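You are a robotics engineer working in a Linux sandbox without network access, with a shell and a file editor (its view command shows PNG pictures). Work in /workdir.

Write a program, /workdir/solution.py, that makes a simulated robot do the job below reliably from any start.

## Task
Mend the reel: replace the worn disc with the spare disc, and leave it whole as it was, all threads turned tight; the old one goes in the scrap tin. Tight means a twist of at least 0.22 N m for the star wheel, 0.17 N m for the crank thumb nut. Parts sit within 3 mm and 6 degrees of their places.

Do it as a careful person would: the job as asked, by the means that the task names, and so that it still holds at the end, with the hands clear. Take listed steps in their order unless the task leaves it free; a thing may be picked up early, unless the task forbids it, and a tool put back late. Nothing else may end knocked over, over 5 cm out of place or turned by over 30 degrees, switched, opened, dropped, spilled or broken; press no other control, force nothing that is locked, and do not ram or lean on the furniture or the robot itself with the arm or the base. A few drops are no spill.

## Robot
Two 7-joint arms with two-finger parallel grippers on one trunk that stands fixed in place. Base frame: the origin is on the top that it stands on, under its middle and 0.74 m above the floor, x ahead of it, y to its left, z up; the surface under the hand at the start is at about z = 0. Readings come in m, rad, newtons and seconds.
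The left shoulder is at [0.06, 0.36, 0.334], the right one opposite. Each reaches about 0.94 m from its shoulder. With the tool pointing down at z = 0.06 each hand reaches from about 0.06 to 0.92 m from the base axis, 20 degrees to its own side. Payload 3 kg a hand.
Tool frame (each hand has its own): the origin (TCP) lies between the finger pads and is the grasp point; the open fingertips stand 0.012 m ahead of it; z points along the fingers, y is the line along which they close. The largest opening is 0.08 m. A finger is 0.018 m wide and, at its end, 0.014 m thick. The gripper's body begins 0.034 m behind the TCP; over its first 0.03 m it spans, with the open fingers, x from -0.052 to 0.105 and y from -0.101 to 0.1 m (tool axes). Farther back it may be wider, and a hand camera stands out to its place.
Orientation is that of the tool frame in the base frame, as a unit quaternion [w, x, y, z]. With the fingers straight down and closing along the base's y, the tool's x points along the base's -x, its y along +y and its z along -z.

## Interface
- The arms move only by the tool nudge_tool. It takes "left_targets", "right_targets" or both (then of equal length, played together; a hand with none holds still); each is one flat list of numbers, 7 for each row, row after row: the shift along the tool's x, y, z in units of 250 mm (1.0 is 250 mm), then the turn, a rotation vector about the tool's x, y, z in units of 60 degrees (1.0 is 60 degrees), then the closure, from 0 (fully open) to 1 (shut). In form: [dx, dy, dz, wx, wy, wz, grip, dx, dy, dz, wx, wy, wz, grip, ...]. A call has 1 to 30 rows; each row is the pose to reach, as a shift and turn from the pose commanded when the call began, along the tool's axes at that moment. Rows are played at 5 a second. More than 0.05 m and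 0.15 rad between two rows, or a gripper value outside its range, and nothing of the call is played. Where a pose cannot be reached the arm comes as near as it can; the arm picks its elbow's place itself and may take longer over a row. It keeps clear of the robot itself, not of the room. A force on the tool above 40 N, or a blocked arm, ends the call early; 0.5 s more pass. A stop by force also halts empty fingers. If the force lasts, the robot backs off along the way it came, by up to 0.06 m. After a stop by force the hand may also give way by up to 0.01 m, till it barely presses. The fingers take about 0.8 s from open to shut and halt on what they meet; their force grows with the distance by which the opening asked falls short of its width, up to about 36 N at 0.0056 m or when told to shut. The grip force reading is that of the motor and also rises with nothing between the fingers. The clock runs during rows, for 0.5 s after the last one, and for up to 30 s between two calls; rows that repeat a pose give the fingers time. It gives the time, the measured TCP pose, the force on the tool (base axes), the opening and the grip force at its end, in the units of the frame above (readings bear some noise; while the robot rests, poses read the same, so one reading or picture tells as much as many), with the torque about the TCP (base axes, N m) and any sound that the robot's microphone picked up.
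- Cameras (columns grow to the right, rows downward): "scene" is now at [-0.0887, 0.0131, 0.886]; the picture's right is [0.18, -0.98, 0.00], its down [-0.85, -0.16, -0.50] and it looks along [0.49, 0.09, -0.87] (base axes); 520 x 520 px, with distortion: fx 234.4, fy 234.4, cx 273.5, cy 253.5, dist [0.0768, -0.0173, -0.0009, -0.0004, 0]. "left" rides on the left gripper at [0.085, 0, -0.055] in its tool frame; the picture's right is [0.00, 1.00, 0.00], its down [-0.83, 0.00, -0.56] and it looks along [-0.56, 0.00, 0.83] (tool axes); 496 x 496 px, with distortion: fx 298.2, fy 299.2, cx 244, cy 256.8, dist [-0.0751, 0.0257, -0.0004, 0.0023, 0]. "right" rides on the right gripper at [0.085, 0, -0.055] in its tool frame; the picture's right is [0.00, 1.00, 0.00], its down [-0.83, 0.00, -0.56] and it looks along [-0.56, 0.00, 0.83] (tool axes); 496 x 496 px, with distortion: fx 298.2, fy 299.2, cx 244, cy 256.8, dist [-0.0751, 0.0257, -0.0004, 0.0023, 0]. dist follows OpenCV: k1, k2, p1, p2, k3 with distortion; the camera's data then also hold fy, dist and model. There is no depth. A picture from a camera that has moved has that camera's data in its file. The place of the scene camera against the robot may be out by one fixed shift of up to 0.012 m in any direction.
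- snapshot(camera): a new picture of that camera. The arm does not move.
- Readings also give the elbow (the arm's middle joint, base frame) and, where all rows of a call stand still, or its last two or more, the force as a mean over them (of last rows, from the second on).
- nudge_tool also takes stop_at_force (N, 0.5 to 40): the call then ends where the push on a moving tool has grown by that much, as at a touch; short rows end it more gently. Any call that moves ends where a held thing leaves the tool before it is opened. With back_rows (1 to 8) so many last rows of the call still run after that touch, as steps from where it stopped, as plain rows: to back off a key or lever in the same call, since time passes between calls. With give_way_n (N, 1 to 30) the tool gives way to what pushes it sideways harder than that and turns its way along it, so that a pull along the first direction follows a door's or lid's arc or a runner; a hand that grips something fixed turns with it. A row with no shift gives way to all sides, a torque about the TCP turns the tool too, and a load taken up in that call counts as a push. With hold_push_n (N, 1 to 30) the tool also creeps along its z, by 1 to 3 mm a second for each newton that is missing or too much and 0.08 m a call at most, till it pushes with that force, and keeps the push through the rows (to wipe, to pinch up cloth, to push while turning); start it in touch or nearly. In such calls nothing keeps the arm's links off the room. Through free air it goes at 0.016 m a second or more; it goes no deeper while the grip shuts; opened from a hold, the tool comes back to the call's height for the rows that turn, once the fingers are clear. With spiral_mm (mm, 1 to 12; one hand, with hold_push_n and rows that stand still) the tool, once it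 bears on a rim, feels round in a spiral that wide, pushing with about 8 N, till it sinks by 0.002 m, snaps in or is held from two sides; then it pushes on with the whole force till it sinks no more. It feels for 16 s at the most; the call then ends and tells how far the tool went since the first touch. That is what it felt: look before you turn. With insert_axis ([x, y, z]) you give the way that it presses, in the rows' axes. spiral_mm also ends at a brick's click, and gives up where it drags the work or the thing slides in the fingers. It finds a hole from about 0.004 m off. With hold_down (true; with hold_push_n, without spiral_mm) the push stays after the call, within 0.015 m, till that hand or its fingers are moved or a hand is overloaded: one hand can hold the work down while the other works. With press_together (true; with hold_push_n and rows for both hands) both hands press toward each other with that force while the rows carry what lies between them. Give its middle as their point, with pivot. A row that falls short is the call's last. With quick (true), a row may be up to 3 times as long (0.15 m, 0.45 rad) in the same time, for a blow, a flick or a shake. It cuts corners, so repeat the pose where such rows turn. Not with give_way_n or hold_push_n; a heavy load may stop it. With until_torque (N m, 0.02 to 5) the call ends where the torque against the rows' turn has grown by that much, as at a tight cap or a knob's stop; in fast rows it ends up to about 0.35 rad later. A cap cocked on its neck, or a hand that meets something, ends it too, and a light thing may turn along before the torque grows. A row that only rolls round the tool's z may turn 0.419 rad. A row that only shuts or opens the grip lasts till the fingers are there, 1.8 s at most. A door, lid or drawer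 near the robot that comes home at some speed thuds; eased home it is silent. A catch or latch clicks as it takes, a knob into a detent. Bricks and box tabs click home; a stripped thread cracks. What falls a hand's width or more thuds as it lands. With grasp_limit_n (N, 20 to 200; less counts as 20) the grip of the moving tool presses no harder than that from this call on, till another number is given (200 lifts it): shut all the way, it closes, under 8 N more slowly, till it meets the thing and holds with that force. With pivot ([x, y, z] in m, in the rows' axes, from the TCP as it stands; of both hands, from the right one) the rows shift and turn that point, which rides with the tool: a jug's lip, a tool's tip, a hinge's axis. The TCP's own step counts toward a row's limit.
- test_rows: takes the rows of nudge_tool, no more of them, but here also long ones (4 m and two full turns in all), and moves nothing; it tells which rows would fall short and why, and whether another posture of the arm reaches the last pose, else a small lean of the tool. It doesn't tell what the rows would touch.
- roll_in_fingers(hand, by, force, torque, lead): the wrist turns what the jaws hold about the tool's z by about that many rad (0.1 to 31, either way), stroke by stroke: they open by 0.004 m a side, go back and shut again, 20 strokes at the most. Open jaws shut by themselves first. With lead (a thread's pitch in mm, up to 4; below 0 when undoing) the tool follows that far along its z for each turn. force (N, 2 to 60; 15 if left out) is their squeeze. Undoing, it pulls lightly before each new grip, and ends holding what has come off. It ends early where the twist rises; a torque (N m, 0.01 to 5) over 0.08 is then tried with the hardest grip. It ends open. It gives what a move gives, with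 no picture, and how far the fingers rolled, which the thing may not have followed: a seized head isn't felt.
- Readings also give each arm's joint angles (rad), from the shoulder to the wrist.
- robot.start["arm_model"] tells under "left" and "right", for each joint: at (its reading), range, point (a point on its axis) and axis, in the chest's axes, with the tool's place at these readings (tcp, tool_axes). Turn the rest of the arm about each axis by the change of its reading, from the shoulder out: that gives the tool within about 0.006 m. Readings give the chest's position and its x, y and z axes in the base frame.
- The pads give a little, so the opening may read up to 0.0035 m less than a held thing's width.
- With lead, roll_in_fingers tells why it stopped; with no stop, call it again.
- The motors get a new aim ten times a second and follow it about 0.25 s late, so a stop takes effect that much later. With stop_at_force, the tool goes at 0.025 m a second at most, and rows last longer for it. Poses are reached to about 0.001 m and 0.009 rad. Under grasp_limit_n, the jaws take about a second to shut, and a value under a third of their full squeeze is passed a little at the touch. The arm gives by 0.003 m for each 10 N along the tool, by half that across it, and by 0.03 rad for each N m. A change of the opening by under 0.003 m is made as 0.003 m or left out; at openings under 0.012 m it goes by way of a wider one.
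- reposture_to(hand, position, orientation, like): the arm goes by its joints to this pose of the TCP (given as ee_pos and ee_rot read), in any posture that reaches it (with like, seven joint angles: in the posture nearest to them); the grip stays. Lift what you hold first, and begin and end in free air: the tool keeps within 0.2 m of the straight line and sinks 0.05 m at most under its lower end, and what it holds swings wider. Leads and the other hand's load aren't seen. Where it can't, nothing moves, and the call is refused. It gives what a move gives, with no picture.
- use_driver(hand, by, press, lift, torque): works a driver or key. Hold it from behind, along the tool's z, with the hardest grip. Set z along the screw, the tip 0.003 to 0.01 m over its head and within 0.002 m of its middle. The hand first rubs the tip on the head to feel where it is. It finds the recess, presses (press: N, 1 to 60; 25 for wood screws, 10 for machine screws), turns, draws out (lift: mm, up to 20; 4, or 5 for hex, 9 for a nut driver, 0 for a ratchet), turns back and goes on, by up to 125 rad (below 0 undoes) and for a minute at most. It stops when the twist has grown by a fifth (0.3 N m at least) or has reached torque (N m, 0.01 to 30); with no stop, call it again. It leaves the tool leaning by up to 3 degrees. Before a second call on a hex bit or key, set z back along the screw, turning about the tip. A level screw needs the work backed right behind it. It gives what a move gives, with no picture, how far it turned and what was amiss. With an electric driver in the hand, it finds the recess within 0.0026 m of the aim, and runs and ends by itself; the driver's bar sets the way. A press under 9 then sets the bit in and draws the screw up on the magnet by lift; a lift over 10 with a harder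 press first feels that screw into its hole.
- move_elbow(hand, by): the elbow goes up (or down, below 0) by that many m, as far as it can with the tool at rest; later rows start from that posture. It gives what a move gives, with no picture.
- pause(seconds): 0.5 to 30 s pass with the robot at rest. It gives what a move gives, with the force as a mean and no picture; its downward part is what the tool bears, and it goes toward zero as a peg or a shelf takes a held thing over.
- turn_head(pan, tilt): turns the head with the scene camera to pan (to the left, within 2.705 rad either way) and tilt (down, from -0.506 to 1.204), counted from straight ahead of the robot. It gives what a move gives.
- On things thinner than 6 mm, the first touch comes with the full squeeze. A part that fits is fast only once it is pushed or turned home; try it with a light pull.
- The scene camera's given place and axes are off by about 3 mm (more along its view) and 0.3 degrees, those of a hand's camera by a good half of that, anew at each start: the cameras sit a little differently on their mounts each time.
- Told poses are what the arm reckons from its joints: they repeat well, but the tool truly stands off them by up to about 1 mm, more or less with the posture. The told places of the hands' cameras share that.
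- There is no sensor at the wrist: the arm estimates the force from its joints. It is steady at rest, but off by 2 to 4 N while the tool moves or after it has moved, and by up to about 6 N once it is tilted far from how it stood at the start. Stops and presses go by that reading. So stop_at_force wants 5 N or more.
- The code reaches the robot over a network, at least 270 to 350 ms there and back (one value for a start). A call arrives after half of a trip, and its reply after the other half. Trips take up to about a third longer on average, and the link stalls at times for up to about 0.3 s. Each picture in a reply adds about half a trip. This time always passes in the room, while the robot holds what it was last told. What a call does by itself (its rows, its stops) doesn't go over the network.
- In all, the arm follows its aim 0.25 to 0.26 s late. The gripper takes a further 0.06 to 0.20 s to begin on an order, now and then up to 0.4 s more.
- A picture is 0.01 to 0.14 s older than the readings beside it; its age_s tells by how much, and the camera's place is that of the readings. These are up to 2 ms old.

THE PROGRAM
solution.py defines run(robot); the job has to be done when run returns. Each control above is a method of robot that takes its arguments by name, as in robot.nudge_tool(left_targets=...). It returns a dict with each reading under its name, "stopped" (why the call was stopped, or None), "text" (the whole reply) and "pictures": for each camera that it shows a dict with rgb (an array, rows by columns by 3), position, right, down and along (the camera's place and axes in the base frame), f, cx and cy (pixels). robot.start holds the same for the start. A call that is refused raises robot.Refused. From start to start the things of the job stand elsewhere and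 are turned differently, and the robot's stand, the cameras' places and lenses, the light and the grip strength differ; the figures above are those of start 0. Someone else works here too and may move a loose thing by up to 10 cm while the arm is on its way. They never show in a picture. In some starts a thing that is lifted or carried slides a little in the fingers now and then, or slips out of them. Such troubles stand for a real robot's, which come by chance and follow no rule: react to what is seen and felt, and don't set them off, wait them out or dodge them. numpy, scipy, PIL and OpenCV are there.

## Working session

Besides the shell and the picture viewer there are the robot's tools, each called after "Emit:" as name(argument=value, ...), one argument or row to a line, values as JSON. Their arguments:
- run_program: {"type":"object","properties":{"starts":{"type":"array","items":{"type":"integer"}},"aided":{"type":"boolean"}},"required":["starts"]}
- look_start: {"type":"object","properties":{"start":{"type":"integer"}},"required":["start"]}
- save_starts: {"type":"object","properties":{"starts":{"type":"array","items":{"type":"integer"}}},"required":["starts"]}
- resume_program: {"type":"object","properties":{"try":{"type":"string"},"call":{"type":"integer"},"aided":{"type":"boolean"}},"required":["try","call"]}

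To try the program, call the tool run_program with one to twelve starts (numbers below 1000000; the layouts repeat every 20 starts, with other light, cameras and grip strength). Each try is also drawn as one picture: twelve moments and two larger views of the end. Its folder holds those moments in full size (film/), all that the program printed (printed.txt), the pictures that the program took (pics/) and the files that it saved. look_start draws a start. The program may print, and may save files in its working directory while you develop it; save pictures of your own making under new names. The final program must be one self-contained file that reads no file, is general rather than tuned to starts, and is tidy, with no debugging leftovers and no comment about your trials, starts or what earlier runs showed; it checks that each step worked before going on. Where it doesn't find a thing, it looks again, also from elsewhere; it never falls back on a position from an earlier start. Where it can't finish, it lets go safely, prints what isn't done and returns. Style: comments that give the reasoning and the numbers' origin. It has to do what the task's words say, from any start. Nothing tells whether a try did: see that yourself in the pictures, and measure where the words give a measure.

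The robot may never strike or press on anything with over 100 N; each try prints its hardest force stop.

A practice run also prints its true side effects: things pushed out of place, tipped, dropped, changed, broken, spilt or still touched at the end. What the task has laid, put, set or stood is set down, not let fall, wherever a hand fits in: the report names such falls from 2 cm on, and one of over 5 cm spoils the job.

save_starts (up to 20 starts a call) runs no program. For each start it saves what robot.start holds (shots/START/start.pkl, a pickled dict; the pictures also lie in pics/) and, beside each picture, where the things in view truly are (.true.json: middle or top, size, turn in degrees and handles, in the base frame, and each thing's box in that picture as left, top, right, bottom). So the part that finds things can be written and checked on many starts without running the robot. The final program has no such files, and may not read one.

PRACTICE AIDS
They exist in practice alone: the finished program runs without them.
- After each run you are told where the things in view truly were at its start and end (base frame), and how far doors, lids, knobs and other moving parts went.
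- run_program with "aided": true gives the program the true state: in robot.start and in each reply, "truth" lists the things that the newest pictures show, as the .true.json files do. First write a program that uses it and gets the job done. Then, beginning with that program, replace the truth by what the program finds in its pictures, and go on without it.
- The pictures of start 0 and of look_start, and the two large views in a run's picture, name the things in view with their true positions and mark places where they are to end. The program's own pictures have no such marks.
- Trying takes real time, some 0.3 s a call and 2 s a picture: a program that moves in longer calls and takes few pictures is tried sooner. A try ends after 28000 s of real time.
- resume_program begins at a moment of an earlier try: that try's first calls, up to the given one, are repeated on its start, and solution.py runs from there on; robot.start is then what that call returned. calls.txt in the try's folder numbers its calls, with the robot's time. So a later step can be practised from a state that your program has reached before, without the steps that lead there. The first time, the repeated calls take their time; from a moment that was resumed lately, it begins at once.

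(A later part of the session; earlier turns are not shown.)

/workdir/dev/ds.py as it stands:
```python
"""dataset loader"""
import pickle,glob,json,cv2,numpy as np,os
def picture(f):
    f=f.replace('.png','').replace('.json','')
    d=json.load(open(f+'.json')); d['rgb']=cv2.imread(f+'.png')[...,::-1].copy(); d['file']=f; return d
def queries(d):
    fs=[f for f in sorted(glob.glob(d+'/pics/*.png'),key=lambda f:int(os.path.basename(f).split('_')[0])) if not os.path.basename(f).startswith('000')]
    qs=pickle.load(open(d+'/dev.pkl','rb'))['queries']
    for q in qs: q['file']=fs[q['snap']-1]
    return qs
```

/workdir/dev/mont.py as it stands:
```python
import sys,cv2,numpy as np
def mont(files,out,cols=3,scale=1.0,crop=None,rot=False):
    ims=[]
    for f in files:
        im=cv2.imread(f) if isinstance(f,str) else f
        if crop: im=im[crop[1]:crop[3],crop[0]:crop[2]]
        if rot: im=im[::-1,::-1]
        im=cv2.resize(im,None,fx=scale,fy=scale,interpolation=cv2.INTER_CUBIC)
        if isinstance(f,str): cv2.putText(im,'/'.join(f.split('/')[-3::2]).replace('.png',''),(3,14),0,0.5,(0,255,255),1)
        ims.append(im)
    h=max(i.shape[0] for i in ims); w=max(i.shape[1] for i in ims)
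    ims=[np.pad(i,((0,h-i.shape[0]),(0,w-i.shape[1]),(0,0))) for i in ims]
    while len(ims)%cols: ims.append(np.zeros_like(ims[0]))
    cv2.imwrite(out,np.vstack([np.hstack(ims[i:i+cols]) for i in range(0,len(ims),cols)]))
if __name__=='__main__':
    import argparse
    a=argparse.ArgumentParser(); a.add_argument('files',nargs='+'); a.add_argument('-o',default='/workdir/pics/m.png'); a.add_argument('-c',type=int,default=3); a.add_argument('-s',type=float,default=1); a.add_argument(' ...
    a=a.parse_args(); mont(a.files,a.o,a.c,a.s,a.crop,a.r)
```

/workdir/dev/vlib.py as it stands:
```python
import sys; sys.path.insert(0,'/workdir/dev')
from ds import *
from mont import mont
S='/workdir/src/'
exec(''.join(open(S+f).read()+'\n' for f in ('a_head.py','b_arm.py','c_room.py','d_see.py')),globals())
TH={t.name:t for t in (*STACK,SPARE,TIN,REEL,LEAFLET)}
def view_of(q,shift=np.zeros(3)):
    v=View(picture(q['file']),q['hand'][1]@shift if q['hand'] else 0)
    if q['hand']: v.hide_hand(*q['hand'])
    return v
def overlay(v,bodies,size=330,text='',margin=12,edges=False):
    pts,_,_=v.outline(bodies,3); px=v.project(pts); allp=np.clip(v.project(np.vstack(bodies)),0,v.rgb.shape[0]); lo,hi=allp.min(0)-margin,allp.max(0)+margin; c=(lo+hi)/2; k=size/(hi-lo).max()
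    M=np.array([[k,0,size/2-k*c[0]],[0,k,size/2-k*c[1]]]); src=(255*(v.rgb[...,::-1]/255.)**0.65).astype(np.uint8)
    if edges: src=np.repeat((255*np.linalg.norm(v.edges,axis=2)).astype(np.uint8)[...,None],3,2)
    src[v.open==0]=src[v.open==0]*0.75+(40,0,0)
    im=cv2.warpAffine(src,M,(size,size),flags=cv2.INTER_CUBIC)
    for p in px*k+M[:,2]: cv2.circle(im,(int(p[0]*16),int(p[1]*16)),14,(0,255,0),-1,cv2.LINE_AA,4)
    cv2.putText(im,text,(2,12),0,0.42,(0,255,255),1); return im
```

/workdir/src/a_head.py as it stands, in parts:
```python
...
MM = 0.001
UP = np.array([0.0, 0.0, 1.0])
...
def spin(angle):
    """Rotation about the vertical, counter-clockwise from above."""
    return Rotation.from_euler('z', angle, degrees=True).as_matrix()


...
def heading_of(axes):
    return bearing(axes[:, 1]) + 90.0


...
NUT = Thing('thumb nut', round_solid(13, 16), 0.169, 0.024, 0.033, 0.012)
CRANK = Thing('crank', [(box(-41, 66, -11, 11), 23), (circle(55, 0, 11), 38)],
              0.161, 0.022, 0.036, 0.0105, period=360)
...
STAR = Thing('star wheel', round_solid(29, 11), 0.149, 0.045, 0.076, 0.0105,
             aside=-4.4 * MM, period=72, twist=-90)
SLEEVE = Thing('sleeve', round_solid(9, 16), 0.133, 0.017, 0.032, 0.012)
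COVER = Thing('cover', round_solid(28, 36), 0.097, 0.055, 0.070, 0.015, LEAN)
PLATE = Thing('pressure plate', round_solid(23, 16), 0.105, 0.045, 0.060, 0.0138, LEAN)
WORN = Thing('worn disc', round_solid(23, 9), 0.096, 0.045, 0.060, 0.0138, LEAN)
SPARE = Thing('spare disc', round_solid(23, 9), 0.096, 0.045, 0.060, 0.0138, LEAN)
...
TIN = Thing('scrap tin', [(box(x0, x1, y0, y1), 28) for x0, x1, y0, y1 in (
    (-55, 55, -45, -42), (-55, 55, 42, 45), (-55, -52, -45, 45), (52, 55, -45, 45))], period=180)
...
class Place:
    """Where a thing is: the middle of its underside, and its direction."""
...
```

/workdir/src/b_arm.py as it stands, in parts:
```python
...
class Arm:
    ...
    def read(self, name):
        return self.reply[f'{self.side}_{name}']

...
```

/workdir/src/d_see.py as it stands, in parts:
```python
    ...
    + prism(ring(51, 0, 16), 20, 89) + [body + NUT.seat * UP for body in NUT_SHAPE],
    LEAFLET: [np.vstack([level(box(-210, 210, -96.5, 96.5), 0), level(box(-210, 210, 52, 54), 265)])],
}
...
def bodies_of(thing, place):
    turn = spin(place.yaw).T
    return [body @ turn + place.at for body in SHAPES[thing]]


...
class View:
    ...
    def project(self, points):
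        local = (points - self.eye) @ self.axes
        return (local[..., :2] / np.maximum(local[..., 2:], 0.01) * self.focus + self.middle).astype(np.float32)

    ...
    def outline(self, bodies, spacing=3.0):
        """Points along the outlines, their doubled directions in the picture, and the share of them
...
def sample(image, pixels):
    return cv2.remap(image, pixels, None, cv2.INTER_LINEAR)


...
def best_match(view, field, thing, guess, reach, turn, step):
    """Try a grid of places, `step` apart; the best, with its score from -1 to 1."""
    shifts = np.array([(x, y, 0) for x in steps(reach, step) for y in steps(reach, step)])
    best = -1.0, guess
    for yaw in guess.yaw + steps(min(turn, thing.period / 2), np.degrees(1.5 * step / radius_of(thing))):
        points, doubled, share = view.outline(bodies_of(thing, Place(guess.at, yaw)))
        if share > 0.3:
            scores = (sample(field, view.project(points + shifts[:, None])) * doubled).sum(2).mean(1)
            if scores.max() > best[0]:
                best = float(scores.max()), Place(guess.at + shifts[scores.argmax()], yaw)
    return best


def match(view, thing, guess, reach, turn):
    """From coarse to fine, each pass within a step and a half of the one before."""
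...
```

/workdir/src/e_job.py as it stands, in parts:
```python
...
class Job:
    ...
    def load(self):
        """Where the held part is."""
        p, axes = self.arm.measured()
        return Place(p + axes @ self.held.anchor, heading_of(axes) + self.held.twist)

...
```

View /workdir/pics/m1.png

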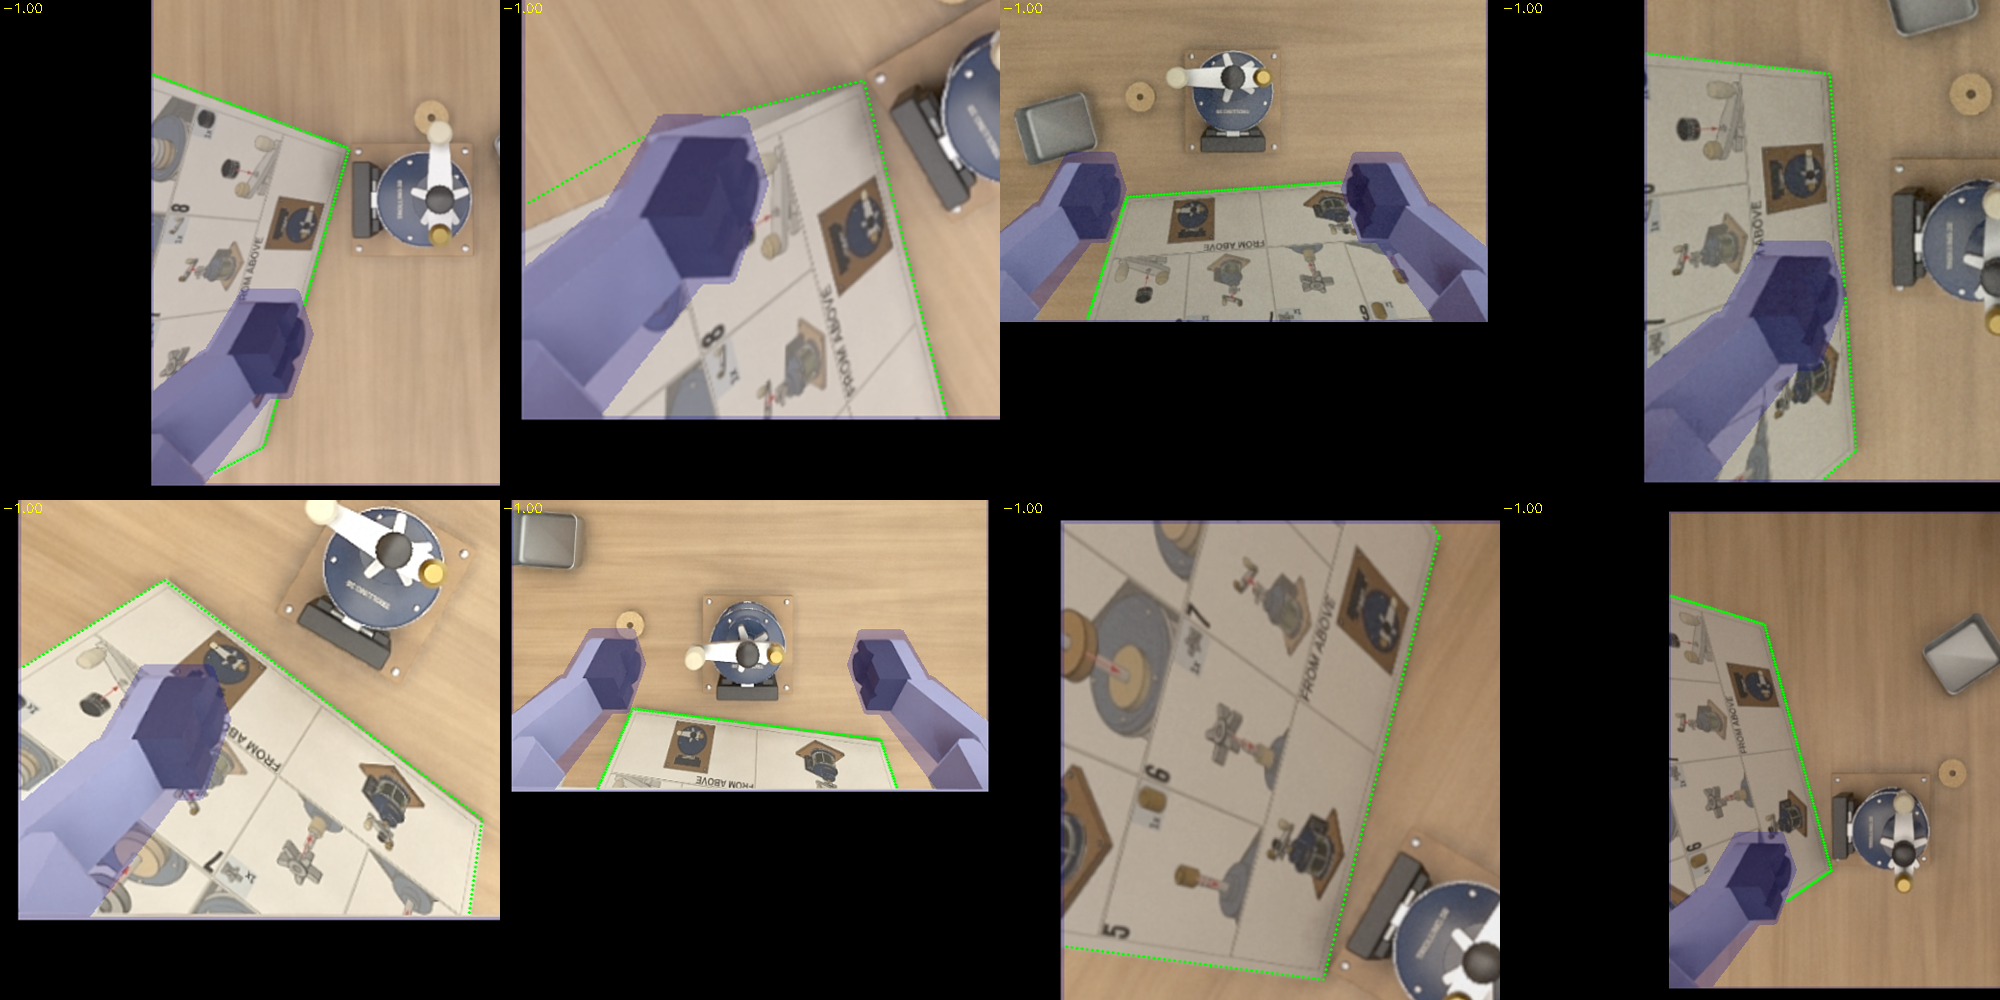

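```bash
cd /workdir && sed -i 's/level(box(-210, 210, 52, 54), 265)/level(box(-210, 210, 56, 58), 265)/' src/d_see.py && python3 - <<'EOF'
s=open('src/d_see.py').read()
s=s.replace("""        if share > 0.3:
            scores = (sample(field, view.project(points + shifts[:, None])) * doubled).sum(2).mean(1)
""","""        if share > 0.1:
            scores = (sample(field, view.project(points + shifts[:, None])) * doubled).sum(2).mean(1)
            scores *= min(1.0, share / 0.35)    # a scrap of an outline fits anywhere
""")
open('src/d_see.py','w').write(s)
EOF
cat > dev/v9.py <<'EOF'
from vlib import *
from collections import defaultdict
sh=pickle.load(open('/workdir/dev/shifts.pkl','rb'))
NAMES = {NUT: 'crank thumb nut', CRANK: 'reel crank', STAR: 'star wheel', SLEEVE: 'spacer sleeve', COVER: 'drag cover', PLATE: 'pressure plate',WORN: 'worn disc', SPARE: 'spare disc', TIN: 'scrap tin'}
def true_place(thing,T):
    t=T.get(NAMES[thing])
    if not t: return None
    c=np.array(t['centre'],float); c-=spin(t['yaw'])@[{CRANK:0.0125,STAR:0.00235}.get(thing,0),0,0]; c[2]=t['foot_top_z'][0]; return Place(c,t['yaw'])
def colour(v,th,pl):
    m=np.zeros(v.open.shape,np.uint8)
    for b in bodies_of(th,pl): cv2.fillConvexPoly(m,cv2.convexHull(np.rint(v.project(b)).astype(np.int32)),1)
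    out=(cv2.dilate(m,np.ones((31,31)))>cv2.dilate(m,np.ones((9,9))))&(v.open>0); ins=(m>0)&(v.open>0)
    return np.median(v.tone[ins].mean(1))-np.median(v.tone[out].mean(1)),np.median(v.warmth[ins])-np.median(v.warmth[out])
if __name__=='__main__':
  pos=defaultdict(list); neg=defaultdict(list); rng=np.random.default_rng(0)
  for d in sh:
    for q in queries(d)[1::2]:
        v=view_of(q,sh[d]); P={th:true_place(th,q['truth']) for th in NAMES}
        if q['held']: continue
        for th,t in P.items():
            if not t or t.at[2]>0.01 or v.outline(bodies_of(th,t))[2]<0.95 or (t.at-v.eye)[2]/np.linalg.norm(t.at-v.eye)>-0.75: continue
            s,pl=match(v,th,t,0.012,15); far=np.linalg.norm(t.at-v.eye)>0.3
            pos[th.name,far].append([s,np.linalg.norm(pl.at-t.at)*1e3,*colour(v,th,pl)])
            if rng.random()<0.5:
              for o in NAMES:
                if o is not th and o not in(TIN,CRANK): neg[o.name,th.name].append(match(v,o,Place(t.at,0),0.012,36)[0])
              neg[th.name,'blank'].append(match(v,th,Place(t.at+spin(rng.uniform(0,360))@[.04,0,0],t.yaw),0.012,15)[0])
  for k in sorted(pos): R=np.array(pos[k]); print(k,len(R),'score',np.percentile(R[:,0],[0,10,50]).round(2),'err',np.percentile(R[:,1],[50,100]).round(1),'bright',np.percentile(R[:,2],[0,5,95,100]).round(2),'warm',np.percentile(R[:,3],[0,5,95,100]).round(2))
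  for th in NAMES: print(th.name,{k[1][:6]:round(max(s),2) for k,s in neg.items() if k[0]==th.name})
EOF
python3 dev/v9.py
```

```text
('cover', np.False_) 9 score [0.51 0.51 0.65] err [0.5 1. ] bright [-0.6  -0.5  -0.07 -0.07] warm [-1.01 -0.95 -0.6  -0.56]
('cover', np.True_) 5 score [0.6  0.62 0.66] err [1.1 1.6] bright [-0.58 -0.57 -0.28 -0.25] warm [-0.86 -0.85 -0.66 -0.65]
('crank', np.False_) 6 score [0.47 0.47 0.53] err [1.  1.2] bright [-0.01  0.09  0.49  0.5 ] warm [-0.34 -0.31 -0.2  -0.19]
('crank', np.True_) 11 score [0.41 0.41 0.57] err [1.5 2.8] bright [-0.1  -0.02  0.53  0.55] warm [-0.43 -0.42 -0.3  -0.29]
('pressure plate', np.False_) 7 score [0.64 0.65 0.68] err [1.  1.3] bright [0.09 0.12 0.65 0.71] warm [-0.46 -0.46 -0.39 -0.39]
('pressure plate', np.True_) 3 score [0.57 0.57 0.58] err [1.  1.6] bright [0.23 0.24 0.36 0.36] warm [-0.46 -0.46 -0.44 -0.44]
('scrap tin', np.True_) 11 score [0.49 0.49 0.56] err [1.9 2.9] bright [0.02 0.03 0.45 0.48] warm [-0.48 -0.47 -0.43 -0.43]
('sleeve', np.False_) 7 score [0.55 0.58 0.61] err [0.9 1.4] bright [-0.62 -0.6  -0.42 -0.41] warm [0.35 0.36 0.56 0.57]
('sleeve', np.True_) 10 score [0.31 0.33 0.41] err [1.4 1.8] bright [-0.53 -0.52 -0.06 -0.04] warm [0.11 0.15 0.36 0.36]
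('spare disc', np.False_) 6 score [0.48 0.53 0.67] err [0.7 1.2] bright [0.11 0.13 0.43 0.44] warm [0.1  0.11 0.16 0.17]
('spare disc', np.True_) 15 score [0.34 0.49 0.63] err [ 1.2 16.8] bright [0.09 0.1  0.26 0.38] warm [-0.27 -0.07  0.12  0.13]
('star wheel', np.False_) 6 score [0.36 0.43 0.51] err [0.6 2. ] bright [-0.2  -0.12  0.51  0.51] warm [-0.48 -0.47 -0.27 -0.24]
('star wheel', np.True_) 10 score [0.41 0.46 0.51] err [1.4 2.9] bright [-0.02  0.01  0.48  0.5 ] warm [-0.42 -0.42 -0.38 -0.36]
('thumb nut', np.False_) 9 score [0.46 0.49 0.67] err [0.9 2.3] bright [-0.88 -0.87 -0.66 -0.65] warm [-0.4  -0.4  -0.36 -0.35]
('thumb nut', np.True_) 22 score [0.64 0.71 0.75] err [1.6 3. ] bright [-0.85 -0.83 -0.55 -0.54] warm [-0.37 -0.36 -0.25 -0.23]
('worn disc', np.False_) 9 score [0.55 0.64 0.69] err [0.6 1. ] bright [-0.97 -0.88 -0.47 -0.44] warm [-0.3  -0.3   0.16  0.17]
('worn disc', np.True_) 10 score [0.59 0.59 0.63] err [1.4 2.6] bright [-0.7  -0.69 -0.44 -0.44] warm [-0.31 -0.14  0.18  0.18]
thumb nut {'scrap ': 0.3, 'spare ': 0.33, 'blank': 0.14, 'crank': 0.3, 'star w': 0.25, 'worn d': 0.48, 'pressu': 0.29, 'sleeve': 0.3, 'cover': 0.61}
crank {'blank': 0.22}
star wheel {'scrap ': 0.06, 'spare ': 0.1, 'thumb ': 0.14, 'crank': 0.12, 'blank': 0.12, 'worn d': 0.14, 'pressu': 0.12, 'sleeve': 0.08, 'cover': 0.17}
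sleeve {'scrap ': 0.2, 'spare ': 0.29, 'thumb ': 0.37, 'crank': 0.19, 'star w': 0.23, 'worn d': 0.38, 'pressu': 0.25, 'blank': 0.08, 'cover': 0.31}
cover {'scrap ': 0.24, 'spare ': 0.28, 'thumb ': 0.19, 'crank': 0.11, 'star w': 0.18, 'worn d': 0.31, 'pressu': 0.29, 'sleeve': 0.09, 'blank': 0.2}
pressure plate {'scrap ': 0.46, 'spare ': 0.54, 'thumb ': 0.26, 'crank': 0.14, 'star w': 0.17, 'worn d': 0.54, 'blank': 0.08, 'sleeve': 0.22, 'cover': 0.29}
worn disc {'scrap ': 0.59, 'spare ': 0.74, 'thumb ': 0.23, 'crank': 0.16, 'star w': 0.15, 'blank': 0.2, 'pressu': 0.78, 'sleeve': 0.22, 'cover': 0.34}
spare disc {'scrap ': 0.59, 'blank': 0.16, 'thumb ': 0.23, 'crank': 0.15, 'star w': 0.15, 'worn d': 0.76, 'pressu': 0.78, 'sleeve': 0.22, 'cover': 0.32}
scrap tin {'blank': 0.18}
```

```bash
cd /workdir && cat > dev/v10.py <<'EOF'
from v9 import *
R=defaultdict(list)
for d in sh:
    for q in queries(d):
        if q['held'] and q['held'][0]==q['thing'] and q['true'] and q['guess']:
            th=TH[q['thing']]; v=view_of(q,sh[d]); g=Place(*q['guess']); t=Place(*q['true']); H=spin(heading_of(q['hand'][1]))
            s,pl=match(v,th,g,0.006,10)
            s3,p3=max((match(v,th,Place(g.at+z*UP,g.yaw),0.006,10 if z==0 else 3) for z in np.arange(-4,4.1,.5)*MM),key=lambda f:f[0])
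            R[th.name].append('%s%s s%.2f true%s 2d%s | s%.2f 3d%s'%(d[-2:],'B' if g.at[2]<.05 else 'R',s,((t.at-g.at)@H*1e3).round(1),((pl.at-g.at)@H*1e3).round(1)[:2],s3,((p3.at-g.at)@H*1e3).round(1)))
np.set_printoptions(suppress=True)
for k in ('thumb nut','crank','star wheel','sleeve','cover'): print(k); print('\n'.join(R[k]))
EOF
python3 dev/v10.py
```

```text
thumb nut
18R s0.64 true[ 0.  -0.3  0. ] 2d[-1.  -0.1] | s0.64 3d[-1.  -0.1  0. ]
18B s0.66 true[ 0.  -0.8  0. ] 2d[0.2 0.3] | s0.66 3d[0.2 0.3 0. ]
18R s0.65 true[ 0.  -0.9 -0.3] 2d[-0.6 -0.1] | s0.65 3d[-1.3 -0.3 -0.5]
29R s0.63 true[-0.2  0.1  0.4] 2d[-0.6 -0.1] | s0.66 3d[-1.3 -0.2 -0.5]
29B s0.56 true[-0.1  0.1  0. ] 2d[0.  0.1] | s0.57 3d[-0.6  0.2 -0.5]
29R s0.61 true[ 0.1  0.4 -0.2] 2d[-0.4 -0.1] | s0.67 3d[-1.  -0.1 -0.5]
34R s0.60 true[0.2 0.4 0.1] 2d[-0.2 -0. ] | s0.68 3d[-1.4 -0.  -1. ]
34B s0.65 true[-0.3 -0.1  0. ] 2d[ 1.6 -0.1] | s0.71 3d[ 0.9 -0.1 -0.5]
34R s0.64 true[1.1 0.1 0.2] 2d[ 0.8 -0.1] | s0.67 3d[ 0.1 -0.2 -0.5]
t7R s0.62 true[0.1 0.1 0.1] 2d[-0.4  0. ] | s0.64 3d[-1.  -0.  -0.5]
t7B s0.68 true[-0.   0.2  0. ] 2d[-0.2 -0. ] | s0.68 3d[-0.2 -0.   0. ]
t7R s0.69 true[-0.1 -0.1  0.2] 2d[-0.7 -0.3] | s0.69 3d[-0.7 -0.3  0. ]
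crank
18R s0.44 true[ 0.8 -0.3 -0.1] 2d[1.2 0.1] | s0.44 3d[1.2 0.1 0. ]
18B s0.49 true[-0.5  0.3  0. ] 2d[ 0.6 -0.2] | s0.49 3d[ 0.6 -0.2  0. ]
18R s0.41 true[1.3 0.1 0.1] 2d[0.7 0. ] | s0.44 3d[1.1 0.  0.5]
29R s0.41 true[0.  0.2 0.1] 2d[0. 0.] | s0.42 3d[ 0.4 -0.   0.5]
29B s0.49 true[ 0.  -0.1  0. ] 2d[-0.4  0.1] | s0.49 3d[-0.4  0.1  0. ]
29R s0.39 true[-0.4 -0.3  0.4] 2d[-0.3 -0.1] | s0.44 3d[ 0.1 -0.1  0.5]
34R s0.35 true[0.7 0.  0.3] 2d[1.4 0.3] | s0.44 3d[ 1.2  0.3 -0.5]
34B s0.28 true[ 0.1  0.8 -0. ] 2d[1.1 0.1] | s0.44 3d[ 0.1  0.  -1. ]
34R s0.35 true[ 0.3  0.6 -0.7] 2d[ 0.8 -0.2] | s0.47 3d[ 0.6 -0.1 -0.5]
t7R s0.45 true[ 0.2 -0.1  0.5] 2d[ 0.8 -0.3] | s0.45 3d[ 0.8 -0.3  0. ]
t7B s0.40 true[-0.1 -0.   0. ] 2d[-0.1 -0.1] | s0.40 3d[-0.1 -0.1  0. ]
t7R s0.43 true[-0.6 -0.4 -0.1] 2d[-0.2  0.1] | s0.43 3d[-0.2  0.1  0. ]
star wheel
18R s0.49 true[ 0.1 -0.3 -0.5] 2d[0.2 0. ] | s0.49 3d[-0.4 -0.  -0.5]
18B s0.39 true[ 0.1 -0.1  0. ] 2d[-0.6 -0. ] | s0.43 3d[-1.9  0.1 -1. ]
18R s0.43 true[-0.   0.   0.3] 2d[-0.9  0.3] | s0.44 3d[-2.3  0.3 -1. ]
29R s0.42 true[ 0.8  0.5 -0. ] 2d[-0.   0.1] | s0.44 3d[-2.   0.2 -1.5]
29B s0.36 true[0.3 0.2 0. ] 2d[-0.6  0.1] | s0.39 3d[-1.8  0.1 -1. ]
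29R s0.36 true[-0.3  0.3 -0.1] 2d[-0.8  0.2] | s0.39 3d[-2.8  0.  -1.5]
34R s0.50 true[ 1.2 -0.2 -0.7] 2d[ 0.4 -0.3] | s0.53 3d[-0.9 -0.2 -1. ]
34B s0.37 true[ 0.  -0.2  0. ] 2d[ 0.6 -0. ] | s0.41 3d[-1.3  0.2 -1.5]
34R s0.53 true[1.  1.  0.4] 2d[-0.   0.3] | s0.53 3d[-0.   0.3  0. ]
t7R s0.48 true[ 0.   0.1 -0.2] 2d[-1.2 -0.1] | s0.49 3d[-0.6 -0.1  0.5]
t7B s0.47 true[0.1 0.1 0. ] 2d[-0.1 -0.1] | s0.48 3d[-0.8 -0.1 -0.5]
t7R s0.44 true[ 0.3 -0.  -0.6] 2d[-0.3  0.3] | s0.46 3d[-1.6  0.3 -1. ]
sleeve
18R s0.54 true[-0.6 -0.3 -0.8] 2d[0. 0.] | s0.65 3d[-2.2 -0.2 -1.5]
18B s0.65 true[ 0.2 -0.3  0. ] 2d[-0.3  0.1] | s0.66 3d[-1.2  0.2 -0.5]
18R s0.66 true[-0.1 -0.5  0.2] 2d[-0.8 -0.1] | s0.70 3d[-2.2 -0.2 -1. ]
29R s0.57 true[ 0.3  0.4 -0.2] 2d[-0.1  0. ] | s0.62 3d[-1.6  0.1 -1. ]
29B s0.59 true[0.1 0.2 0. ] 2d[-0.4 -0.2] | s0.62 3d[-1.9 -0.1 -1. ]
29R s0.65 true[-0.5  0.   0.3] 2d[-0.8 -0.3] | s0.71 3d[-2.2 -0.3 -1. ]
34R s0.52 true[ 0.2 -0.5 -0.2] 2d[1.6 0.1] | s0.68 3d[-1.4  0.1 -2. ]
34B s0.60 true[-0.1 -0.   0. ] 2d[1.1 0.5] | s0.70 3d[-0.4  0.5 -1. ]
34R s0.69 true[ 1.4 -0.   0.1] 2d[ 0.7 -0.3] | s0.77 3d[-1.5 -0.3 -1.5]
t7R s0.46 true[-0.4  0.8 -0.1] 2d[-0.7  0.3] | s0.53 3d[-2.3  0.3 -1. ]
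t7B s0.62 true[-0.2  0.2  0. ] 2d[-0.9  0.2] | s0.64 3d[-1.8  0.1 -0.5]
t7R s0.51 true[-0.8  0.1 -0.1] 2d[-1.5  0.2] | s0.53 3d[-2.2  0.2 -0.5]
cover
18R s0.60 true[ 0.1 -0.2 -0.2] 2d[-0.5  0.2] | s0.62 3d[-0.6  0.3 -0.5]
18B s0.68 true[-0.  -0.2  0. ] 2d[-0.3  0. ] | s0.68 3d[-0.3  0.   0. ]
18R s0.58 true[ 0.5 -0.3 -0.4] 2d[-0.3  0.1] | s0.62 3d[-0.5  0.1 -0.5]
29R s0.51 true[0.1 0.  0.3] 2d[-0.1  0.3] | s0.55 3d[0.1 0.1 0.5]
29B s0.60 true[ 1.  -0.3  0. ] 2d[ 0.3 -0.1] | s0.60 3d[ 0.3 -0.1  0. ]
29R s0.53 true[ 1.2  0.1 -0.4] 2d[ 0.5 -0.4] | s0.53 3d[ 0.5 -0.4  0. ]
34R s0.51 true[-0.2  0.7 -0.5] 2d[-0.2  0.3] | s0.61 3d[-0.4 -0.1 -1. ]
34B s0.66 true[-0.8  0.4  0. ] 2d[-0.  -0.7] | s0.67 3d[-0.1 -0.6 -0.5]
34R s0.63 true[0.9 0.7 1. ] 2d[ 0.7 -0.4] | s0.63 3d[ 0.7 -0.4  0. ]
t7R s0.57 true[-0.1 -0.   0.3] 2d[-0.7  0.2] | s0.60 3d[-0.9  0.2 -0.5]
t7B s0.63 true[ 0.6 -0.5  0. ] 2d[ 0.4 -0.1] | s0.63 3d[ 0.4 -0.1  0. ]
t7R s0.56 true[-0.1 -0.2 -0.2] 2d[-0.6 -0.1] | s0.61 3d[-1.1  0.1 -1. ]
```

```bash
cd /workdir && ls -la . src dev data && wc -l src/* && cat src/a_head.py
```

```text
.:
total 60
drwxr-xr-x  9 agent agent  4096 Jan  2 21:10 .
drwxr-xr-x 22 root  root   4096 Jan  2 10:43 ..
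drwxr-xr-x  6 agent agent  4096 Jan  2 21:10 data
drwxr-xr-x  2 agent agent  4096 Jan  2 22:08 dev
drwxr-xr-x  2 agent agent  4096 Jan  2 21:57 pics
drwxr-xr-x 37 agent agent  4096 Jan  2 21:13 runs
drwxr-xr-x 22 agent agent  4096 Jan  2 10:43 shots
-rw-r--r--  1 agent agent 17556 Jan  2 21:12 solution.py
drwxr-xr-x  2 agent agent  4096 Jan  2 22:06 src
drwxr-xr-x  3 agent agent  4096 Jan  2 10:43 start0
-rw-r--r--  1 agent agent   598 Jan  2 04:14 tab.py

data:
total 24
drwxr-xr-x 6 agent agent 4096 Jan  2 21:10 .
drwxr-xr-x 9 agent agent 4096 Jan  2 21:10 ..
drwxr-xr-x 3 agent agent 4096 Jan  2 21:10 029_start18
drwxr-xr-x 3 agent agent 4096 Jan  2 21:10 029_start29
drwxr-xr-x 3 agent agent 4096 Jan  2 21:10 029_start34
drwxr-xr-x 3 agent agent 4096 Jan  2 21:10 029_start7

dev:
total 196
drwxr-xr-x 2 agent agent 4096 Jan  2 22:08 .
drwxr-xr-x 9 agent agent 4096 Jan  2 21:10 ..
-rw-r--r-- 1 agent agent  617 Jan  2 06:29 build.py
-rw-r--r-- 1 agent agent 1885 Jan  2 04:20 cam.py
-rw-r--r-- 1 agent agent  511 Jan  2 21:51 ds.py
-rw-r--r-- 1 agent agent  780 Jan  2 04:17 e1.py
-rw-r--r-- 1 agent agent 1133 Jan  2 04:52 e10.py
-rw-r--r-- 1 agent agent 1236 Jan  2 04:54 e11.py
-rw-r--r-- 1 agent agent 1679 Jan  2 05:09 e12.py
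-rw-r--r-- 1 agent agent 2176 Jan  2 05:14 e13.py
-rw-r--r-- 1 agent agent 1803 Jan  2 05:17 e14.py
-rw-r--r-- 1 agent agent 1246 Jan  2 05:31 e15.py
-rw-r--r-- 1 agent agent 1158 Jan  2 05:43 e16.py
-rw-r--r-- 1 agent agent 1102 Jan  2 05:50 e17.py
-rw-r--r-- 1 agent agent 1183 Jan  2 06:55 e18.py
-rw-r--r-- 1 agent agent  812 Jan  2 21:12 e19.py
-rw-r--r-- 1 agent agent 1411 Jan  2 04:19 e2.py
-rw-r--r-- 1 agent agent  991 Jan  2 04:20 e3.py
-rw-r--r-- 1 agent agent 1618 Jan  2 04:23 e4.py
-rw-r--r-- 1 agent agent 1064 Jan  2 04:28 e5.py
-rw-r--r-- 1 agent agent 1820 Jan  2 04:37 e6.py
-rw-r--r-- 1 agent agent 1170 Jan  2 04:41 e7.py
-rw-r--r-- 1 agent agent 1389 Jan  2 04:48 e8.py
-rw-r--r-- 1 agent agent  377 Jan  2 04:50 e9.py
-rw-r--r-- 1 agent agent 4071 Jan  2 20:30 harness.py
-rwxr-xr-x 1 agent agent  239 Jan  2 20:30 keep.sh
-rw-r--r-- 1 agent agent 8092 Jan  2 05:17 lib0.py
-rw-r--r-- 1 agent agent 8077 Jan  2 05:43 lib1.py
-rw-r--r-- 1 agent agent  914 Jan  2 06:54 mkexp.py
-rw-r--r-- 1 agent agent 1166 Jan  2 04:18 mont.py
-rw-r--r-- 1 agent agent 3062 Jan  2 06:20 plan_test.py
-rw-r--r-- 1 agent agent  449 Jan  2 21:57 shifts.pkl
-rw-r--r-- 1 agent agent  617 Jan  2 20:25 slides.py
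-rw-r--r-- 1 agent agent 2260 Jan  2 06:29 stub.py
-rw-r--r-- 1 agent agent  724 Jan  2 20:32 t18.py
-rw-r--r-- 1 agent agent  887 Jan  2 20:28 t_arm.py
-rw-r--r-- 1 agent agent  604 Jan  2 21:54 v1.py
-rw-r--r-- 1 agent agent  791 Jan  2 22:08 v10.py
-rw-r--r-- 1 agent agent 1097 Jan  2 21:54 v2.py
-rw-r--r-- 1 agent agent 2457 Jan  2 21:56 v3.py
-rw-r--r-- 1 agent agent 2898 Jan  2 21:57 v4.py
-rw-r--r-- 1 agent agent  780 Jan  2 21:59 v5.py
-rw-r--r-- 1 agent agent 1729 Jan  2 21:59 v6.py
-rw-r--r-- 1 agent agent  815 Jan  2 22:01 v7.py
-rw-r--r-- 1 agent agent 1330 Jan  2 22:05 v8.py
-rw-r--r-- 1 agent agent 2186 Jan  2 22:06 v9.py
-rw-r--r-- 1 agent agent 1161 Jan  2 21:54 vlib.py

src:
total 76
drwxr-xr-x 2 agent agent  4096 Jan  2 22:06 .
drwxr-xr-x 9 agent agent  4096 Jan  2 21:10 ..
-rw-r--r-- 1 agent agent  6399 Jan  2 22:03 a_head.py
-rw-r--r-- 1 agent agent  8210 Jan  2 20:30 b_arm.py
-rw-r--r-- 1 agent agent 10537 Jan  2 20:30 c_room.py
-rw-r--r-- 1 agent agent 10269 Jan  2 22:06 d_see.py
-rw-r--r-- 1 agent agent 20795 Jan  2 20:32 e_job.py
  159 src/a_head.py
  166 src/b_arm.py
  205 src/c_room.py
  209 src/d_see.py
  475 src/e_job.py
 1214 total
"""Mend the trolling reel: swap the worn drag disc for the spare and build the reel up again.

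The stack on the shaft is, from the top: thumb nut, crank, star wheel, sleeve, cover, pressure
plate, worn disc. The right hand takes these off one by one and stands them on the bench, lays the
worn disc in the tin, and puts the spare disc and the others back in reverse order.

Lengths are in m and angles in degrees, except in the outline models, which are drawn in mm.
"""
from dataclasses import dataclass
from itertools import islice

import cv2
import numpy as np
from scipy.spatial.transform import Rotation

MM = 0.001
UP = np.array([0.0, 0.0, 1.0])


class Trouble(Exception):
    """A step did not work; the text says which."""


class Slipped(Trouble):
    """The part in the hand has left the fingers."""


class Blocked(Trouble):
    """The hand or the arm has met something."""


def spin(angle):
    """Rotation about the vertical, counter-clockwise from above."""
    return Rotation.from_euler('z', angle, degrees=True).as_matrix()


def wrap(angle, period=360.0):
    return (angle + period / 2) % period - period / 2


def bearing(v):
    return float(np.degrees(np.arctan2(v[1], v[0])))


def hand_axes(heading, tilt=0.0):
    """Tool axes with the camera on the side `heading`, the fingers leaning `tilt` that way."""
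    lean = Rotation.from_euler('y', tilt, degrees=True).as_matrix()
    return spin(heading) @ np.diag([1.0, -1.0, -1.0]) @ lean


def heading_of(axes):
    return bearing(axes[:, 1]) + 90.0


def circle(x, y, radius, count=24):
    a = np.arange(count) * 2 * np.pi / count
    return np.c_[x + radius * np.cos(a), y + radius * np.sin(a)]


def box(x0, x1, y0, y1):
    return np.array([[x0, y0], [x1, y0], [x1, y1], [x0, y1]], float)


# ---------------------------------------------------------------------------------------------
# The things. Sizes and heights are measured on the reel; its frame has the origin on the bench
# under the shaft, x toward the crank's knob and y toward the black foot.

STUD_TOP = 0.176    # tip of the shaft
HOVER = 0.34        # travel height: the leaflet's 0.265, the load, and 0.05 that a swing may sink
TIN_FLOOR = 0.004
TIN_OPENING = 0.054
CAMERA = np.array([0.085, 0.0, -0.055])   # in tool axes
CAMERA_TILT = 34.0  # the lean at which it looks straight down
# The palm would meet the tip of the shaft before upright fingers reach the lowest four parts.
# Leaning this much it passes the shaft by 20 mm and still clears the bench.
LEAN = 45.0
OTHER_LEANS = (0, 15, 30, -12)      # for tight places on the bench


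@dataclass(frozen=True, eq=False)
class Thing:
    name: str
    solids: list            # (footprint in mm, top in mm), for keeping clear of it
    seat: float = 0.0       # height of its underside on the reel
    width: float = 0.0      # what the jaws read on it
    opening: float = 0.0    # jaws while passing it
    hold: float = 0.0       # height of the pads' middle over its underside
    tilt: float = 0.0       # lean of the hand that fits it
    aside: float = 0.0      # its axis lies this far along the jaws' line from their middle
    period: float = 0.0     # it looks the same after this turn; 0 for round things
    twist: float = 0.0      # its direction less the hand's heading when gripped

    def anchor(self, tilt):
        """Middle of the underside, in tool axes, when well gripped. The pads' middle is 3 mm
        ahead of the TCP."""
        return np.array([0.0, self.aside, 3 * MM]) + hand_axes(0, tilt).T @ (-self.hold * UP)


def round_solid(radius, top):
    return [(circle(0, 0, radius), top)]


# Upright pads reach 9 mm below their middle and leaning ones 12.8 mm, so each `hold` leaves 1 to
# 3 mm to whatever the part rests on.
NUT = Thing('thumb nut', round_solid(13, 16), 0.169, 0.024, 0.033, 0.012)
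CRANK = Thing('crank', [(box(-41, 66, -11, 11), 23), (circle(55, 0, 11), 38)],
              0.161, 0.022, 0.036, 0.0105, period=360)
# One pad takes an arm's tip (28 mm out) and the other sits in the notch opposite (18 mm out).
# That grip locks by its shape, whereas a grip on two tips slides off under torque.
STAR = Thing('star wheel', round_solid(29, 11), 0.149, 0.045, 0.076, 0.0105,
             aside=-4.4 * MM, period=72, twist=-90)
SLEEVE = Thing('sleeve', round_solid(9, 16), 0.133, 0.017, 0.032, 0.012)
COVER = Thing('cover', round_solid(28, 36), 0.097, 0.055, 0.070, 0.015, LEAN)
PLATE = Thing('pressure plate', round_solid(23, 16), 0.105, 0.045, 0.060, 0.0138, LEAN)
WORN = Thing('worn disc', round_solid(23, 9), 0.096, 0.045, 0.060, 0.0138, LEAN)
SPARE = Thing('spare disc', round_solid(23, 9), 0.096, 0.045, 0.060, 0.0138, LEAN)
STACK = (NUT, CRANK, STAR, SLEEVE, COVER, PLATE, WORN)
REBUILD = (SPARE, PLATE, COVER, SLEEVE, STAR, CRANK, NUT)


@dataclass(frozen=True)
class Thread:
    start: float    # height of the part's underside where the thread takes it
    length: float   # turn from there to the seat; both threads are right-handed
    sweep: float    # turn of one stroke
    tight: float    # twist that the task asks for, N m
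    aim: float      # twist to be read: readings scatter by 0.07 N m, a mean of three by 0.04


# Round the nut the fingers have 36 degrees either way between the crank's knob and counterweight.
# The star's stroke is three of its five arms, so that every grip is the same.
THREADS = {NUT: Thread(0.174, 1900, 72, 0.17, 0.28), STAR: Thread(0.157, 2300, 216, 0.22, 0.34)}

REEL = Thing('reel', [(box(-75, 75, -45, 117), 14), (circle(0, 18, 54), 89),
                      (box(-45, 45, 60, 100), 92), (circle(0, 0, 26), 96), (circle(0, 0, 6), 176)],
             period=360)
TIN = Thing('scrap tin', [(box(x0, x1, y0, y1), 28) for x0, x1, y0, y1 in (
    (-55, 55, -45, -42), (-55, 55, 42, 45), (-55, -52, -45, 45), (52, 55, -45, 45))], period=180)
# The leaflet is an A3 sheet that leans back on a prop: 193 mm deep, its top edge 265 mm high.
LEAFLET = Thing('leaflet', [(box(-212, 212, y, 98), min(268, 2 * (y + 108))) for y in range(-98, 36, 7)],
                period=360)


@dataclass
class Place:
    """Where a thing is: the middle of its underside, and its direction."""
    at: np.ndarray
    yaw: float = 0.0


@dataclass
class Held:
    """What the hand carries: its underside in tool axes, its direction against the heading."""
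    part: Thing
    anchor: np.ndarray
    twist: float
    tilt: float
```

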